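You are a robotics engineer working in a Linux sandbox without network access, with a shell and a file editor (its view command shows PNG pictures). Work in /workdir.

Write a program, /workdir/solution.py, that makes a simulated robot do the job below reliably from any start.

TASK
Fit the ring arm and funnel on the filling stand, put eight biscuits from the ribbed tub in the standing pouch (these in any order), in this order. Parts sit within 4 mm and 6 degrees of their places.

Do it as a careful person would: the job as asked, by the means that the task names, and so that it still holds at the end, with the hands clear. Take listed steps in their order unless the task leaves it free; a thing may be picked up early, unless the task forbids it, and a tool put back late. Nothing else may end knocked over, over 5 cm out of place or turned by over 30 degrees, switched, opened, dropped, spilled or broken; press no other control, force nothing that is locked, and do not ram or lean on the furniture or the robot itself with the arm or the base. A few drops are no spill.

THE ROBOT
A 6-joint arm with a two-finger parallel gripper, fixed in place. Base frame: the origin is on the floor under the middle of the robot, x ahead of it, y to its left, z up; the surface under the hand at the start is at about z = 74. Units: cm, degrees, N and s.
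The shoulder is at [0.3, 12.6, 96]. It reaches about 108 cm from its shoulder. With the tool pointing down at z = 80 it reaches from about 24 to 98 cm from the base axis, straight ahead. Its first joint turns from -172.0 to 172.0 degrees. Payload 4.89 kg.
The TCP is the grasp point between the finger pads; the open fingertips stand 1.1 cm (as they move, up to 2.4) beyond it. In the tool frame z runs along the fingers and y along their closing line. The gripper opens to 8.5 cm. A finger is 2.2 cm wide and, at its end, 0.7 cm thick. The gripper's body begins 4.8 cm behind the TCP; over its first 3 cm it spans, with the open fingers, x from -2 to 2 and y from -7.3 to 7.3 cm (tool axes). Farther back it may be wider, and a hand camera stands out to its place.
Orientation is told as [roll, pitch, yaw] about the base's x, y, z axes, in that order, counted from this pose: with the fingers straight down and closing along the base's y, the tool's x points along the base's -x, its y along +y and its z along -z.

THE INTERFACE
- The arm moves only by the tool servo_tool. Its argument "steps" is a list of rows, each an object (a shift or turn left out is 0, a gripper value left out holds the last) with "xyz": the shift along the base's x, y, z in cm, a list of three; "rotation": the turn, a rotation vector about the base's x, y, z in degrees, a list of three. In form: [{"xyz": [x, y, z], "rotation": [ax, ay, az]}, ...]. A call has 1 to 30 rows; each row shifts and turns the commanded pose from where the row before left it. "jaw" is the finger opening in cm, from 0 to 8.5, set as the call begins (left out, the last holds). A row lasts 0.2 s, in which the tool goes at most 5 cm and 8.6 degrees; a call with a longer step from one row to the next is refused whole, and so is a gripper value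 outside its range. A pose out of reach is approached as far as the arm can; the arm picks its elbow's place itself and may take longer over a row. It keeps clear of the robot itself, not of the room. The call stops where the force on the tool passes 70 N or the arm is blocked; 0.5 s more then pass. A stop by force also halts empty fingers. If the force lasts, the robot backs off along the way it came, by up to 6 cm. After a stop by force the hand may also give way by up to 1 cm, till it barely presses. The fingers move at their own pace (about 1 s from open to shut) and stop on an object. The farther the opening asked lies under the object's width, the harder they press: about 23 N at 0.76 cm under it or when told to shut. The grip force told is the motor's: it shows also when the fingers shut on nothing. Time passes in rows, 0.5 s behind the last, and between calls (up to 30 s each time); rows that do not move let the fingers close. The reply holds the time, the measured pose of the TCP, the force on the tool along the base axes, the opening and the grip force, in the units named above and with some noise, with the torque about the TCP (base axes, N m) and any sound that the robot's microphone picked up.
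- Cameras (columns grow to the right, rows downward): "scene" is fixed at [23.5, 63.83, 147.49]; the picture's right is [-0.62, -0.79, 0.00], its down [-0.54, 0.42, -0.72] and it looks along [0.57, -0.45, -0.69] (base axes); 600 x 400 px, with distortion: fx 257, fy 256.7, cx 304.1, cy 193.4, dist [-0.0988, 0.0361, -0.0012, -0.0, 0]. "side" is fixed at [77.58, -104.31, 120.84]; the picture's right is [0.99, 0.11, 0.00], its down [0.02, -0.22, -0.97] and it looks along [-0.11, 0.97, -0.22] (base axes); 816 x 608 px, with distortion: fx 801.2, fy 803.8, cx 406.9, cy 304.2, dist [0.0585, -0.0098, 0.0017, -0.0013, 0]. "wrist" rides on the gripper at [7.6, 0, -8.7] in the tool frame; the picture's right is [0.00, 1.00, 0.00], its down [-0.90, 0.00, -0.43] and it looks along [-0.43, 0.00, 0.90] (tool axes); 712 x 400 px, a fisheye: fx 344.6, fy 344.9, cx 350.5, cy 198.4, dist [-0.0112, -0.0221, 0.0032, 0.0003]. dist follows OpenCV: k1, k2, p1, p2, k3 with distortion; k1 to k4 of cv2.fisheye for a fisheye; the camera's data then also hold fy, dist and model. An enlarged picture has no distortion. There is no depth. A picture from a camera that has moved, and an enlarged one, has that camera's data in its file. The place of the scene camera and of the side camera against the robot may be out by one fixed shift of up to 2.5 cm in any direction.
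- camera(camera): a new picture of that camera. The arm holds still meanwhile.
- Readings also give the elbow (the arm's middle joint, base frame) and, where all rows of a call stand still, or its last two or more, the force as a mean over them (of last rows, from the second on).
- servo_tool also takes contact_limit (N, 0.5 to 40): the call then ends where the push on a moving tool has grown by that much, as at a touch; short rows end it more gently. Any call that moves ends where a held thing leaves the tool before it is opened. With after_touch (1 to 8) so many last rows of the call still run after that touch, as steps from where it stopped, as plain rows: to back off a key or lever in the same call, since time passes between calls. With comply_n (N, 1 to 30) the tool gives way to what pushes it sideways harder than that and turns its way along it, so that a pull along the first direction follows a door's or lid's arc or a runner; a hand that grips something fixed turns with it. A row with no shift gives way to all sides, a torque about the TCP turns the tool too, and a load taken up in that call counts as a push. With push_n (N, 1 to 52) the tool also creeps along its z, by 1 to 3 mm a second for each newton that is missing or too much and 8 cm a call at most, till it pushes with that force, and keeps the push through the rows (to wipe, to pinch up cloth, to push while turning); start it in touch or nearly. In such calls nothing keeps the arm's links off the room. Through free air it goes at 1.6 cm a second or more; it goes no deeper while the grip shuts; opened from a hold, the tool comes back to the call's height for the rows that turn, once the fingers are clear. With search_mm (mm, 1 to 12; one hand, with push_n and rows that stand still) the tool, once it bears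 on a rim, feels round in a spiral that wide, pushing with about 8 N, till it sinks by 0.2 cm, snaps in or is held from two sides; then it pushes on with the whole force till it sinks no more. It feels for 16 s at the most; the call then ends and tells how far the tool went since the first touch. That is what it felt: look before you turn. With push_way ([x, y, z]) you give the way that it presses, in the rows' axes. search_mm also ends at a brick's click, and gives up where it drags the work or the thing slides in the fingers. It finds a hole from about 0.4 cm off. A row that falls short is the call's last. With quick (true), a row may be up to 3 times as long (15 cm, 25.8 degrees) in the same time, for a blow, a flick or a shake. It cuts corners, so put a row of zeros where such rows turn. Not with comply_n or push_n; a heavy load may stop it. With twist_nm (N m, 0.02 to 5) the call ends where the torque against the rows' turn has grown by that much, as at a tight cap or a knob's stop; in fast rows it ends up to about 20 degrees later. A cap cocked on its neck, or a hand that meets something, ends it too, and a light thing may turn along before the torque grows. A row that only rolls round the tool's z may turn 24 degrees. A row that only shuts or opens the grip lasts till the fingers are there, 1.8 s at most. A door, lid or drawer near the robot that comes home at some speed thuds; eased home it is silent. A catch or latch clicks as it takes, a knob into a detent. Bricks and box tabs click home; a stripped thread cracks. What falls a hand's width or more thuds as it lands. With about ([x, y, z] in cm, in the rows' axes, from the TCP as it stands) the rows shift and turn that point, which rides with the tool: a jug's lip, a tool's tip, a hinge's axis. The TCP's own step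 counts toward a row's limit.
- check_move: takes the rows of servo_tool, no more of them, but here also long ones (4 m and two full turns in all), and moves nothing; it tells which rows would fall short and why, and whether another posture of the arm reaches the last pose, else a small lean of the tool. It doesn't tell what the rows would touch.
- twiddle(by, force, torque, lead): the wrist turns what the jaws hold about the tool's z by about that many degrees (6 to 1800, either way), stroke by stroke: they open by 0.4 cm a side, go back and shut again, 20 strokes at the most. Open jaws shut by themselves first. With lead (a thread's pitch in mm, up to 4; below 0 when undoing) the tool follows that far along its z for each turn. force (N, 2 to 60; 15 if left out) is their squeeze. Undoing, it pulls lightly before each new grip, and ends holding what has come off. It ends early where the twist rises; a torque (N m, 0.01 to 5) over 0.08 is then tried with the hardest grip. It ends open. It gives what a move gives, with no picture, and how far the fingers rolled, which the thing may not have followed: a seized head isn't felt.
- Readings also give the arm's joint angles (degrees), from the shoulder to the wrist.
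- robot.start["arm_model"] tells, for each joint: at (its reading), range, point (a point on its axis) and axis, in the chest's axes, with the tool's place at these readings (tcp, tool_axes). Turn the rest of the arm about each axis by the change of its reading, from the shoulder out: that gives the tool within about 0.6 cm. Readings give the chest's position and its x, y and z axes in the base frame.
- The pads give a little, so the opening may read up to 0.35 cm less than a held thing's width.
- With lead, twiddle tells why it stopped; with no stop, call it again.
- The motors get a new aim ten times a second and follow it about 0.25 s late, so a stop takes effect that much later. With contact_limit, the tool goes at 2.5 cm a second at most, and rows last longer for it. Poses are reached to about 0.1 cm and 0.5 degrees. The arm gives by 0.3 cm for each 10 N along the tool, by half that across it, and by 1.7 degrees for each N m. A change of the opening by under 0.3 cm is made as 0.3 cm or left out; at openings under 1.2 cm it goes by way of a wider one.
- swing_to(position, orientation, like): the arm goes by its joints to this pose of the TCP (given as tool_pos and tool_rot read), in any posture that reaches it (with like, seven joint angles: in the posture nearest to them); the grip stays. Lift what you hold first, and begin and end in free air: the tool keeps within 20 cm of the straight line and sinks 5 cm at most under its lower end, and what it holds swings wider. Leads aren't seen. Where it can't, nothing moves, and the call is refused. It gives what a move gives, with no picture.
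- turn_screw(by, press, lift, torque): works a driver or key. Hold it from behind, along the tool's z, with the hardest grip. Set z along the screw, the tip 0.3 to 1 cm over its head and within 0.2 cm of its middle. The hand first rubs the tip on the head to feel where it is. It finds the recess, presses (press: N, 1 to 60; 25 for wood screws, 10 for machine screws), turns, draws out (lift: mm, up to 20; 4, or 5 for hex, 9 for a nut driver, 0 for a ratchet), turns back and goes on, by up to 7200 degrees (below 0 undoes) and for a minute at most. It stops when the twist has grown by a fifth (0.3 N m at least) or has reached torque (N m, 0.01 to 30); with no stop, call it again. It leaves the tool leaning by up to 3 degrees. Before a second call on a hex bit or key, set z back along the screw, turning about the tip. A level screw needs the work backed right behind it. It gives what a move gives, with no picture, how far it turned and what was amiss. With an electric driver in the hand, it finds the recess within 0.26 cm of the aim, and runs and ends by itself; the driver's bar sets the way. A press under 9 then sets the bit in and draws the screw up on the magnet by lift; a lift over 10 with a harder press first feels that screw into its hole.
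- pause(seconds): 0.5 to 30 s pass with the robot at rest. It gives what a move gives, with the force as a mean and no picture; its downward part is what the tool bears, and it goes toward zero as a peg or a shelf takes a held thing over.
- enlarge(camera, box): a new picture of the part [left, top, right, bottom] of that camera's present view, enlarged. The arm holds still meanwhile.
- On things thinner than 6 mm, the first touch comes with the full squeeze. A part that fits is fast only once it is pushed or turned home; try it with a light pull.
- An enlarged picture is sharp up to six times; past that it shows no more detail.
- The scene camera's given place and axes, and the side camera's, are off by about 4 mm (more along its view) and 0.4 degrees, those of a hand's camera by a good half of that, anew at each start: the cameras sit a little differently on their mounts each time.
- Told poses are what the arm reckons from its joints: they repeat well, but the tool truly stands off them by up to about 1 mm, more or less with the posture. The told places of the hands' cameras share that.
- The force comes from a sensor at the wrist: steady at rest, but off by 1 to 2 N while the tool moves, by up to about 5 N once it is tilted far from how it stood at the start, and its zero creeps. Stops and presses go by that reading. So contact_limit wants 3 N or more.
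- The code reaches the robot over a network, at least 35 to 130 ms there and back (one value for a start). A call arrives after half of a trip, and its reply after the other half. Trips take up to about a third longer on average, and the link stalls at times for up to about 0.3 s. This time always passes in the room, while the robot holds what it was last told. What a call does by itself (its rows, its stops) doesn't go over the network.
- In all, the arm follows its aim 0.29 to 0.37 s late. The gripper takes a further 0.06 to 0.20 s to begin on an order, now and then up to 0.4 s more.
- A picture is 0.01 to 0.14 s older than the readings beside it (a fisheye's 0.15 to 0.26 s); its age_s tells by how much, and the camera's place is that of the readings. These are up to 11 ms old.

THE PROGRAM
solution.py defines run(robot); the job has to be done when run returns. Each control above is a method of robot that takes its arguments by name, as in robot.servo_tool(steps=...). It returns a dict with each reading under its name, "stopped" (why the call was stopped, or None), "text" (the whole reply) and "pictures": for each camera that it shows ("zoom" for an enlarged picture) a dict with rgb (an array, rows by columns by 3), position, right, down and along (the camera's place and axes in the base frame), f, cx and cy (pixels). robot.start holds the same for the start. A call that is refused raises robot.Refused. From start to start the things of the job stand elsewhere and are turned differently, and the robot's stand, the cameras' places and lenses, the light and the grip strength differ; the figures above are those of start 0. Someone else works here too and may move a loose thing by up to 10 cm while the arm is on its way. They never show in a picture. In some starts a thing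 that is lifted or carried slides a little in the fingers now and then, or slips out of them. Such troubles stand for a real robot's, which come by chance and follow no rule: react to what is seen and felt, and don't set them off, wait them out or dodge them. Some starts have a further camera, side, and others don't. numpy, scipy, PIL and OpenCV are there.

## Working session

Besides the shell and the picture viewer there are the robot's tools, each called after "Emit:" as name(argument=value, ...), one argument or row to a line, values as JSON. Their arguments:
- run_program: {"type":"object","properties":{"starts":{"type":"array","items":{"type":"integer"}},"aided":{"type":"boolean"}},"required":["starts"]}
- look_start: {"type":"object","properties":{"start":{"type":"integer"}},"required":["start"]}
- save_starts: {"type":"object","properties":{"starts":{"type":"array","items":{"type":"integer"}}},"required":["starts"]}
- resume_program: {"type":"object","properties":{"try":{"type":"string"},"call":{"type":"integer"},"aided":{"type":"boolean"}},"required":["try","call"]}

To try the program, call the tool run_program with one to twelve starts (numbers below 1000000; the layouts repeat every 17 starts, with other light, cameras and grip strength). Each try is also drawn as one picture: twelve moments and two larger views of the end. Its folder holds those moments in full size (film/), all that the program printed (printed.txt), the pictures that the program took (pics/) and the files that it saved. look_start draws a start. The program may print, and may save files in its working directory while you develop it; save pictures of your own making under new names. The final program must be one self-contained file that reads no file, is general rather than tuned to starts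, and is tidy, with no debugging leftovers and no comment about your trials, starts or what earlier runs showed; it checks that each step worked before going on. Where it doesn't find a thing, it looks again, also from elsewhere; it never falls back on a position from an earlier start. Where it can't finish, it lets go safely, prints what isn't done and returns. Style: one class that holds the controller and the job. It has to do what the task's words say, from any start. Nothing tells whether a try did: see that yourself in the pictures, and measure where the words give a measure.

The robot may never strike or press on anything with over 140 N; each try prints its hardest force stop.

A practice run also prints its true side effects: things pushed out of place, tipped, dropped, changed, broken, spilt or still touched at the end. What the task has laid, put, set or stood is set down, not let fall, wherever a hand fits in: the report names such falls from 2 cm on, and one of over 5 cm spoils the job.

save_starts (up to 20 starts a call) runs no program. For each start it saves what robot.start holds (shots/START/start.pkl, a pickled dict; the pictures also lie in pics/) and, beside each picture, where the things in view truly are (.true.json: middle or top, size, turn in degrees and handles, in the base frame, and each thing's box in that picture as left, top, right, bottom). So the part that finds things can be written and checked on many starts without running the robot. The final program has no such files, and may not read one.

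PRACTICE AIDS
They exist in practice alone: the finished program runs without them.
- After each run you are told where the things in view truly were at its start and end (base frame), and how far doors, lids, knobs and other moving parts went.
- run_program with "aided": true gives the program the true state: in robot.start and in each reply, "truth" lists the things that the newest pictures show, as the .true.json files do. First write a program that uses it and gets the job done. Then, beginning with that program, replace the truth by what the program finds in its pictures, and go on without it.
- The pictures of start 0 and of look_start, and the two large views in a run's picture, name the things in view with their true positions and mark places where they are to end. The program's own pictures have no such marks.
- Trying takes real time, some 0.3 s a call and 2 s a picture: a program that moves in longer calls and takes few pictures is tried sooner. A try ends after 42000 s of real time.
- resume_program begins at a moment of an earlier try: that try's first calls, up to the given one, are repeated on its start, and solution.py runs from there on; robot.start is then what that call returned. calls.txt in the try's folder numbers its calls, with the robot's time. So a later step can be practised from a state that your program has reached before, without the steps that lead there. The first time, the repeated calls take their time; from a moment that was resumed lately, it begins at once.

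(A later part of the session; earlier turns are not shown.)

```bash
cd /workdir; cat src/c_vision.py; cat res.py; cat s.sh; cat mk.sh; cat ed.py
```

```text
    # ------------------------------------------------------------------ vision

    @staticmethod
    def channels(picture):
        if "channels" not in picture:
            rgb = cv2.GaussianBlur(np.asarray(picture["rgb"], np.float32), (0, 0), 0.8)
            r, g, b = np.moveaxis(np.log(rgb + 8), 2, 0)
            light = (r + g + b) / 3
            picture["channels"] = [light, -light, b - r, r - b, r - 1.5 * g + 0.5 * b]
        return picture["channels"]

    def project(self, picture, points, bias=None):
        bias = self.bias if bias is None else bias
        axes = np.array([picture["right"], picture["down"], picture["along"]])
        seen = (np.asarray(points) - picture["position"]) @ axes.T - bias[:3]
        seen = seen @ Rotation.from_rotvec(bias[3:], degrees=True).as_matrix()
        if picture.get("model") == "fisheye":
            off = np.hypot(seen[..., 0], seen[..., 1]) + 1e-9
            angle = np.minimum(np.arctan2(off, seen[..., 2]), 1.5)
            scale = angle * np.polyval([*picture["dist"][::-1], 1], angle ** 2) / off
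        else:
            scale = 1 / np.maximum(seen[..., 2], 1e-3)
        focal = [picture["f"], picture.get("fy", picture["f"])]
        return seen[..., :2] * scale[..., None] * focal + [picture["cx"], picture["cy"]]

    def sample(self, picture, channel, pixels):
        """A channel at a grid of pixels; not a number outside the picture."""
        pixels = np.clip(pixels, -9, 9999).astype(np.float32)
        return cv2.remap(self.channels(picture)[int(channel)], pixels[..., 0], pixels[..., 1],
                         cv2.INTER_LINEAR, borderValue=np.nan)

    def patch(self, picture, channel, pose, xs, ys, z=0.0):
        """A channel on a level grid that is given in a thing's own frame."""
        points = [place(pose, [[x, y, z] for x in xs]) for y in ys]
        return self.sample(picture, channel, self.project(picture, points))

    def scan(self, picture, model, guess, reach, turns=(0,), cell=0.4, allowed=None):
        """Slide and turn a model about a guessed pose; gives the best pose and its score.

        allowed, if given, tells which of a list of places count.
        """
        side = int(reach / cell)
        pad = int(np.linalg.norm(model[:, :3], axis=1).max() / cell) + 3
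        steps = np.arange(-side - pad, side + pad + 1) * cell
        grid = np.stack(np.meshgrid(guess[0] + steps, guess[1] + steps, [0.0], indexing="ij"),
                        axis=-1)[:, :, 0]
        places = grid[pad:-pad, pad:-pad]
        counts = allowed(places.reshape(-1, 3)).reshape(places.shape[:2]) if allowed else 1
        layers = {}

        def window(point, channel):
            i, j, k = np.round((point - guess[:3]) / [cell, cell, cell / 2]).astype(int)
            if (k, channel) not in layers:
                pixels = self.project(picture, grid + UP * (guess[2] + k * cell / 2))
                layers[k, channel] = self.sample(picture, channel, pixels)
            return layers[k, channel][pad + i:pad + i + 2 * side + 1,
                                      pad + j:pad + j + 2 * side + 1]

        best, top = None, -np.inf
        for angle in turns:
            pose = np.add(guess, [0, 0, 0, 0, 0, angle], dtype=float)
            inner = place(pose, model[:, :3] - cell * model[:, 3:6])
            outer = place(pose, model[:, :3] + cell * model[:, 3:6])
            total = sum(np.fmin(np.fmax(window(p, c) - window(q, c), -0.08), 0.16)
                        for p, q, c in zip(inner, outer, model[:, 9]))
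            total = total * counts / (0.16 * len(model))
            i, j = np.unravel_index(total.argmax(), total.shape)
            if total[i, j] > top:
                pose[:2] += (np.array([i, j]) - side) * cell
                best, top = pose, float(total[i, j])
        return best, top

    def edges(self, picture, model, pose, reach, bias=None):
        """The steepest fall of each edge point's channel within reach of where it should be."""
        rotation = attitude(pose)
        eye = rotation.inv().apply(picture["position"] - pose[:3])
        shows = np.sum((eye - model[:, :3]) * model[:, 3:6], axis=1) > 0
        local = model[:, :3] - np.outer(shows * model[:, 10], UP)
        pixels, right, ahead = (self.project(picture, place(pose, local + shift), bias)
                                for shift in (0, reach * model[:, 3:6], 0.01 * model[:, 6:9]))
        normal = (ahead - pixels)[:, ::-1] * [1, -1]
        normal /= np.linalg.norm(normal, axis=1, keepdims=True) + 1e-12
        width = np.sum((right - pixels) * normal, axis=1)
        normal *= np.sign(width)[:, None]
        offsets = np.outer(np.maximum(np.abs(width), 2.5), np.linspace(-1, 1, 41))
        line = pixels[:, None] + offsets[..., None] * normal[:, None]
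        fall = np.zeros(offsets.shape)
        for channel in np.unique(model[:, 9]):
            rows = model[:, 9] == channel
            step = 1.5 * normal[rows, None]
            fall[rows] = (self.sample(picture, channel, line[rows] - step)
                          - self.sample(picture, channel, line[rows] + step))
        inside = np.isfinite(fall).all(axis=1)
        peak = np.nan_to_num(fall).argmax(axis=1)
        rows = np.arange(len(model))
        found = inside & (peak > 0) & (peak < 40) & (fall[rows, peak] > 0.06)
        return local[found], line[rows, peak][found], normal[found], int(inside.sum())

    def fit(self, pictures, model, guess, slack, reach=0.6, calibrate=False):
        """Fit a model's pose to its edges.  Gives the pose and the share of edges that agree.

        slack tells how far each figure may differ from the guess.  With calibrate, the error
        of the hand camera's mount is fitted too.
        """
        guess = np.r_[guess, np.zeros(6)] if calibrate else np.array(guess, float)
        slack = np.r_[slack, [0.3] * 6] if calibrate else np.array(slack, float)
        free = slack > 0
        state = guess.copy()

        def misfit(values, matches):
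            state[free] = values
            bias = state[6:] if calibrate else None
            errors = [np.sum((self.project(picture, place(state, local), bias) - pixels) * normal,
                             axis=1)
                      for picture, (local, pixels, normal, _) in zip(pictures, matches)
                      if len(local)]
            return np.concatenate([(values - guess[free]) / slack[free], *errors])

        for share, spread in ((1, 3), (1, 2), (0.6, 1.5), (0.4, 1), (0.3, 1)):
            bias = state[6:] if calibrate else None
            matches = [self.edges(p, model, state, reach * share, bias) for p in pictures]
            result = least_squares(misfit, state[free], args=(matches,), loss="soft_l1",
                                   f_scale=spread, x_scale=slack[free], max_nfev=12)
            state[free] = result.x
        agree = np.sum(np.abs(result.fun[free.sum():]) < 2.5)
        expected = max(sum(match[3] for match in matches), 0.4 * len(model))
        return state, float(agree / expected)
"""res.py RUN STEPTEXT [nth]: appends resumed() with the state at that step; prints the call to resume from"""
import sys,re
d='runs/'+sys.argv[1]; L=open(d+'/dbg.txt').read().split('\n')
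i=[k for k,l in enumerate(L) if l.startswith(' step') and sys.argv[2] in l][int(sys.argv[3]) if len(sys.argv)>3 else 0]
t=float(L[i].split()[-1]); st=L[i+1][7:]
C=[l.split() for l in open(d+'/calls.txt') if l[0].isdigit()]
n=max(int(c[0]) for c in C if float(c[1])<=t+.01)
if n<len(C) and [c for c in C if int(c[0])==n+1][0][3] in('enlarge','camera'): n+=1
print(L[i],'call',n)
open('solution.py','a').write(f"""

def resumed(robot):
    np.set_printoptions(precision=2, suppress=True, linewidth=170)
    p=PouchFiller(robot)
    for k,v in {st}.items(): setattr(p,k,[tuple(s) for s in v] if k=='slots' else np.array(v) if isinstance(v,list) else v)
    if 'wrist' not in robot.start['pictures']: robot.start['pictures'].update(robot.camera(camera='wrist')['pictures'])
    return p
def zoom(p,P,rad,cam='scene'):
    k=p.robot.start['pictures'].get(cam) or p.robot.start['pictures'].setdefault(cam,p.robot.camera(camera=cam)['pictures'][cam])
    q=np.array([k['right'],k['down'],k['along']])@(P-np.array(k['position'])); u=q[:2]/q[2]*k['f']+[k['cx'],k['cy']]; h=rad/q[2]*k['f']
    return p.robot.enlarge(camera=cam,box=[int(v) for v in (*(u-h),*(u+h))])
def inhand(p):
    pos,rot=p.tool; T=[t for t in p.robot.camera(camera='wrist')['truth'] if t['name']=='biscuit']
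    t=min(T,key=lambda t:np.linalg.norm(t['centre']-pos)); return np.round(rot.inv().apply(t['centre']-pos),2).tolist(),p.reading['grip_width'],p.reading['finger_force']
""")
sh mk.sh && python3 res.py $1 "biscuit" -1 && tail -1 runs/$1/calls.txt && cat >> solution.py <<'EOT'
def run(robot):
    p=resumed(robot); p.opening=.41; p.withdraw(); p.failures=1; p.strength=30
    rel=p.release
    def release(o):
        zoom(p,p.tool[0],11); rel(o); p.release=rel
    p.release=release
    p.works('x',p.add_biscuit) and p.attempt('tip',p.tip_pouch)
EOT
cd /workdir; cat src/a_head.py src/a_models.py src/b_motion.py src/c_vision.py src/d_job.py > solution.py
if [ "$1" = final ]; then sed -i '/print("DBG/d; /np.set_printoptions/d' solution.py; else sed -i 's/print("DBG/dbg("/' solution.py; printf '\n\ndef dbg(*a):\n    with open("dbg.txt", "a") as f:\n        print(*[round(x, 2) if isinstance(x, float) else x for x in a], file=f)\n' >> solution.py; fi
python3 -c "import solution"
import re
def sub(f,a,b,n=1):
    f='/workdir/src/'+f+'.py'; s=open(f).read(); assert s.count(a)>=1,(f,a); assert n==0 or s.count(a)==n,(f,a,s.count(a)); open(f,'w').write(s.replace(a,b))
def meth(f,name,new):
    f='/workdir/src/'+f+'.py'; s=open(f).read()
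    m=re.search(r'(    @\w+\n)?    def '+name+r'\(.*?(?=\n    (@|def |# ---)|\n\ndef |\Z)',s,re.S); assert m,name
    open(f,'w').write(s[:m.start()]+(new.strip('\n')+'\n' if new else '')+s[m.end()+(0 if new else 1):])
```

```bash
cd /workdir; grep -n "def bed" src/d_job.py; sed -n 256,310p src/d_job.py; ls runs | tail -30; ls runs/061_start61 runs/061_start61/pics | head -120
```

```text
271:    def bed(self):
        """No hand fits between funnel and pouch, so the pouch is filled beside the stand."""
        self.tub = self.find_tub()
        ring = self.search("ring arm", RING_ARM, 4, range(0, 360, 4),
                           lambda pose, score: pose if score > 0.55 else None, cell=0.3)
        others = [(self.tub, 11), (ring, 9), (place(ring, [-ARM_LENGTH, 0, 0]), 7)]
        spot = max((self.at(-13, left) for left in range(-4, 2)),
                   key=lambda point: min(gap(point, other) - size for other, size in others))
        self.lift_pouch()
        lip, rotation = spot - 3.4 * heading(self.facing()), turn(self.facing(-90))
        self.move((lip + 20 * UP, rotation), step=1.5, swing=5)
        self.move((lip + (POUCH_LENGTH + 0.7) * UP, rotation), step=0.7)
        self.release(3)
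        self.pouch = np.r_[spot, 0, 0, self.facing()]
        self.shift(4 * UP, step=2)

    def bed(self):
        """Where the pouch's bottom edge lies for filling, and the way its mouth points."""
        foot, yaw = self.at(12.7, 15), self.facing(69)
        while (yaw < self.facing(90)
               and self.spare_reach(foot + 23 * heading(yaw) + 3.7 * UP, turn(yaw, 72)) < 3.5):
            yaw += 1
        return foot, yaw

    @staticmethod
    def lip_grip(foot, yaw, tilt):
        """The tool pose that holds the upper lip of a pouch tilted about its bottom edge."""
        thickness = np.interp(tilt, [70, 90], [7.1, 5.6])
        rotation = turn(yaw, np.interp(tilt, [0, 50, 90], [0, 50, 70])) * turn(-90)
        lip = foot + turn(yaw, tilt).apply([-thickness, 0, POUCH_LENGTH - 0.9])
        return lip + rotation.apply(1.6 * UP), rotation

    def foot(self):
        """Where the bottom edge of the lying pouch touches the table."""
        return level(place(self.pouch, [-0.6, 0, 0]), TABLE)

    def viewpoint(self):
        return self.foot() + 23 * heading(self.pouch[5]) + 16 * UP, turn(self.pouch[5], 42)

    def find_lying_pouch(self, *route):
        """Measure the lying pouch from over its mouth; gives the picture."""
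        for rise in (0, 8):
            position, rotation = self.viewpoint()
            self.follow(*route, (position + rise * UP, rotation), step=4)
            route = ()
            picture = self.snap(place(self.pouch, [10, 0, 0]), 12 + rise)
            guess = self.pouch * [1, 1, 1, 0, 0, 1]
            pose, score = self.scan(picture, LYING_POUCH, guess, 13, range(-40, 41, 4), 0.3)
            pose, agree = self.fit([picture], LYING_POUCH, pose, [2, 2, 0, 5, 0, 10])
            print("DBG lying", turn(-self.bed()[1]).apply(pose[:3] - self.bed()[0]), pose[3:], score, agree)
            if score > 0.5:
                self.pouch = pose
                return picture
        raise RuntimeError("the lying pouch is not to be seen")

    def pouch_lies(self):
047_start56
047_start57
047_start58
047_start59
047_start60
048_start46
049_start46
050_start46
051_start56
052_start46
053_start46
054_start43
055_start43
056_start43
057_start44
058_start50
059_start50
060_start50
061_start61
061_start62
061_start63
061_start64
061_start65
061_start66
061_start67
061_start68
061_start69
061_start73
061_start74
061_start75
runs/061_start61:
calls.txt
dbg.txt
film
film.png
pics
printed.txt
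solution.py

runs/061_start61/pics:
000_scene.json
000_scene.png
000_side.json
000_side.png
000_wrist.json
000_wrist.png
003_wrist.json
003_wrist.png
007_zoom.json
007_zoom.png
011_zoom.json
011_zoom.png
015_zoom.json
015_zoom.png
019_zoom.json
019_zoom.png
023_zoom.json
023_zoom.png
037_zoom.json
037_zoom.png
041_zoom.json
041_zoom.png
044_wrist.json
044_wrist.png
054_wrist.json
054_wrist.png
058_zoom.json
058_zoom.png
062_zoom.json
062_zoom.png
065_wrist.json
065_wrist.png
073_wrist.json
073_wrist.png
082_zoom.json
082_zoom.png
085_zoom.json
085_zoom.png
089_zoom.json
089_zoom.png
093_zoom.json
093_zoom.png
104_zoom.json
104_zoom.png
107_zoom.json
107_zoom.png
111_zoom.json
111_zoom.png
114_zoom.json
114_zoom.png
129_zoom.json
129_zoom.png
135_wrist.json
135_wrist.png
144_zoom.json
144_zoom.png
152_zoom.json
152_zoom.png
162_zoom.json
162_zoom.png
168_wrist.json
168_wrist.png
177_zoom.json
177_zoom.png
185_zoom.json
185_zoom.png
195_zoom.json
195_zoom.png
201_wrist.json
201_wrist.png
209_zoom.json
209_zoom.png
217_zoom.json
217_zoom.png
227_zoom.json
227_zoom.png
233_wrist.json
233_wrist.png
241_zoom.json
241_zoom.png
249_zoom.json
249_zoom.png
259_zoom.json
259_zoom.png
264_wrist.json
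264_wrist.png
273_zoom.json
273_zoom.png
281_zoom.json
281_zoom.png
290_zoom.json
290_zoom.png
296_wrist.json
296_wrist.png
304_zoom.json
304_zoom.png
312_zoom.json
312_zoom.png
321_zoom.json
321_zoom.png
327_wrist.json
327_wrist.png
335_zoom.json
335_zoom.png
343_zoom.json
343_zoom.png
352_zoom.json
352_zoom.png
358_wrist.json
358_wrist.png
```

```bash
cd /workdir; grep -v state runs/061_start61/dbg.txt | head -70; for s in 61 62 63 64 65 66 67 68 69 73 74 75; do echo $s; grep -E "gain" runs/061_start$s/dbg.txt | tr '\n' ';'; echo; done
```

```text
 step find the stand 0.0
 step set the pouch aside 17.9
 room 8.65
 score 0.98
 label [-0.03 -0.18  0.    0.    0.   -0.47] 0.98 0.96
 score 1.0
 label [ 0.04  0.01 -0.1  -0.15 -0.44 -0.11] 1.0 0.99
 grasp 0.15 42.0
 step fit the ring arm 45.0
 grasp 2.48 42.1
 trouble stopped in row 4: the held thing left the tool; the commanded pose is now the measured one 63.7 [52.63 31.87 83.48] 0.0 20.2 None
 step fit the ring arm 67.0
 grasp 2.48 42.1
 held [-0.01  0.07 -0.11  0.29 -0.2  -0.1 ] 0.93
 down -0.07
 down -0.08
 seated [ 0.01  0.03 -0.05 -0.01 -0.53  0.02] 0.58
 step fit the funnel 107.4
 grasp 0.2 34.9
 down [ 0.11  0.05 -0.19]
 funnel [-0.06 -0.01 -0.18  0.45 -0.92  0.  ] 0.8
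 step lay the pouch down 138.0
 score 0.91
 label [ 0.07 -0.3   0.    0.    0.   -6.45] 0.91 0.78
 score 0.97
 label [ 0.43  0.84  0.44  0.94 -8.63  1.69] 0.97 0.83
 grasp 0.15 41.6
 lying [ 0.79 -0.17  2.4 ] [ -0.9    0.   122.66] 0.81 0.6
 step put biscuit 1 in 175.6
 tub [ 82.97  -3.27  74.     0.     0.   -44.8 ] 0.62 (-3.2, 6.1) 0.2
 grasp 0.68 16.7
 lying [ 0.79 -0.13  2.4 ] [  2.27   0.   122.02] 0.79 0.61
 lying [-2.2  -0.11  2.4 ] [  0.2   0.  119.2] 0.84 0.61
 gain 0.22 3.87
 step make room for biscuit 2 213.8
 grasp 0.15 41.9
 lying [ 0.44 -0.13  2.4 ] [ -0.77   0.   121.7 ] 0.84 0.64
 step put biscuit 2 in 232.6
 tub [ 83.02  -3.31  74.     0.     0.   -45.01] 0.78 (-3.2, 2.03) -0.8
 grasp 0.65 16.0
 lying [ 0.5  -0.13  2.4 ] [ -0.85   0.   121.72] 0.84 0.63
 lying [ 0.12 -0.09  2.4 ] [ -0.95   0.   120.53] 0.8 0.57
 gain 3.41 7.84
 step make room for biscuit 3 272.0
 grasp 0.15 41.6
 lying [0.37 0.13 2.4 ] [  0.46   0.   120.39] 0.84 0.61
 step put biscuit 3 in 291.0
 tub [ 83.    -3.31  74.     0.     0.   -44.74] 0.76 (-3.2, -2.03) 0.3
 grasp 0.68 16.6
 lying [0.35 0.15 2.4 ] [  1.06   0.   120.3 ] 0.84 0.59
 lying [0.29 0.16 2.4 ] [ -1.04   0.   119.43] 0.77 0.52
 gain 2.99 9.66
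 step make room for biscuit 4 330.6
 grasp 0.15 41.7
 lying [ 0.52 -0.05  2.4 ] [ -0.87   0.   121.62] 0.88 0.54
 step put biscuit 4 in 349.4
 tub [ 83.03  -3.31  74.     0.     0.   -45.07] 0.72 (-3.2, -6.1) -0.2
 grasp 0.68 16.7
 lying [ 0.54 -0.01  2.4 ] [ -0.63   0.   121.4 ] 0.82 0.58
 lying [0.56 0.   2.4 ] [ -1.4    0.   120.61] 0.81 0.52
 gain 2.95 8.58
 step make room for biscuit 5 387.2
 grasp 0.15 42.0
 lying [ 0.72 -0.05  2.4 ] [ -3.94   0.   120.95] 0.84 0.54
 step put biscuit 5 in 406.0
 tub [ 83.17  -3.44  74.     0.     0.   -44.74] 0.86 (3.2, 6.1) -0.8
 grasp 0.65 16.7
 lying [0.7 0.  2.4] [ -4.92   0.   120.99] 0.84 0.58
 lying [ 0.53 -0.01  2.4 ] [ -1.56   0.   119.84] 0.86 0.42
 gain 3.28 6.9
61
 gain 0.22 3.87; gain 3.41 7.84; gain 2.99 9.66; gain 2.95 8.58; gain 3.28 6.9; gain 11.08 5.21; gain 10.72 5.16; gain 10.29 2.7;
62
 gain 0.57 4.7; gain 0.13 5.73; gain 0.99 5.21; gain 0.06 4.79; gain 8.63 4.91; gain 0.93 7.69; gain 0.94 7.37; gain 8.58 3.62;
63
 gain 0.39 4.72; gain 0.07 5.85; gain 0.51 5.19; gain 8.73 5.78; gain 0.03 8.65; gain 0.2 8.19; gain 4.35 6.65; gain 0.2 8.38;
64
 gain 0.35 6.95; gain 0.09 6.97; gain 0.58 8.9; gain 0.09 5.52; gain 0.0 5.74; gain 8.78 5.98; gain 0.04 9.45; gain 8.63 5.63;
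65
 gain 0.45 4.26; gain 0.02 9.16; gain 0.66 10.09; gain 9.73 4.2; gain 0.0 7.53; gain 0.37 8.46; gain 0.35 8.89; gain 2.11 6.78;
66
 gain 0.51 3.92; gain 3.84 5.84; gain 4.09 7.71; gain 2.98 7.43; gain 3.83 8.23; gain 3.2 6.05; gain 5.96 8.18; gain 4.61 5.79;
67
 gain 0.56 3.35; gain 0.15 6.62; gain 0.54 7.72; gain 0.98 7.7; gain 0.0 7.81; gain 8.78 4.56; gain 8.17 7.18; gain 8.87 3.56;
68
 gain 0.13 6.18; gain 0.16 7.8; gain 0.59 10.66; gain 0.19 9.54; gain 0.06 9.01; gain 0.6 5.05; gain 0.58 9.03; gain 0.18 8.28;
69
 gain 0.0 7.99; gain 0.04 9.41; gain 0.0 7.19; gain 0.6 9.08; gain 0.01 8.44; gain 0.0 9.42; gain 6.92 7.02; gain 0.12 7.54;
73
 gain 0.49 7.52; gain 0.21 5.27; gain 0.9 9.83; gain 0.66 8.18; gain 0.1 7.22; gain 8.39 3.86; gain 7.93 7.99; gain 0.08 8.43;
74
 gain 0.61 7.4; gain 0.07 6.77; gain 0.51 8.58; gain 9.54 4.83; gain 0.06 9.3; gain 8.8 5.48; gain 0.47 9.51; gain 2.22 6.9;
75
 gain 0.5 5.84; gain 0.2 9.09; gain 0.74 8.93; gain 9.76 4.16; gain 0.11 10.23; gain 0.48 9.39; gain 0.53 9.98; gain 1.48 8.21;
```

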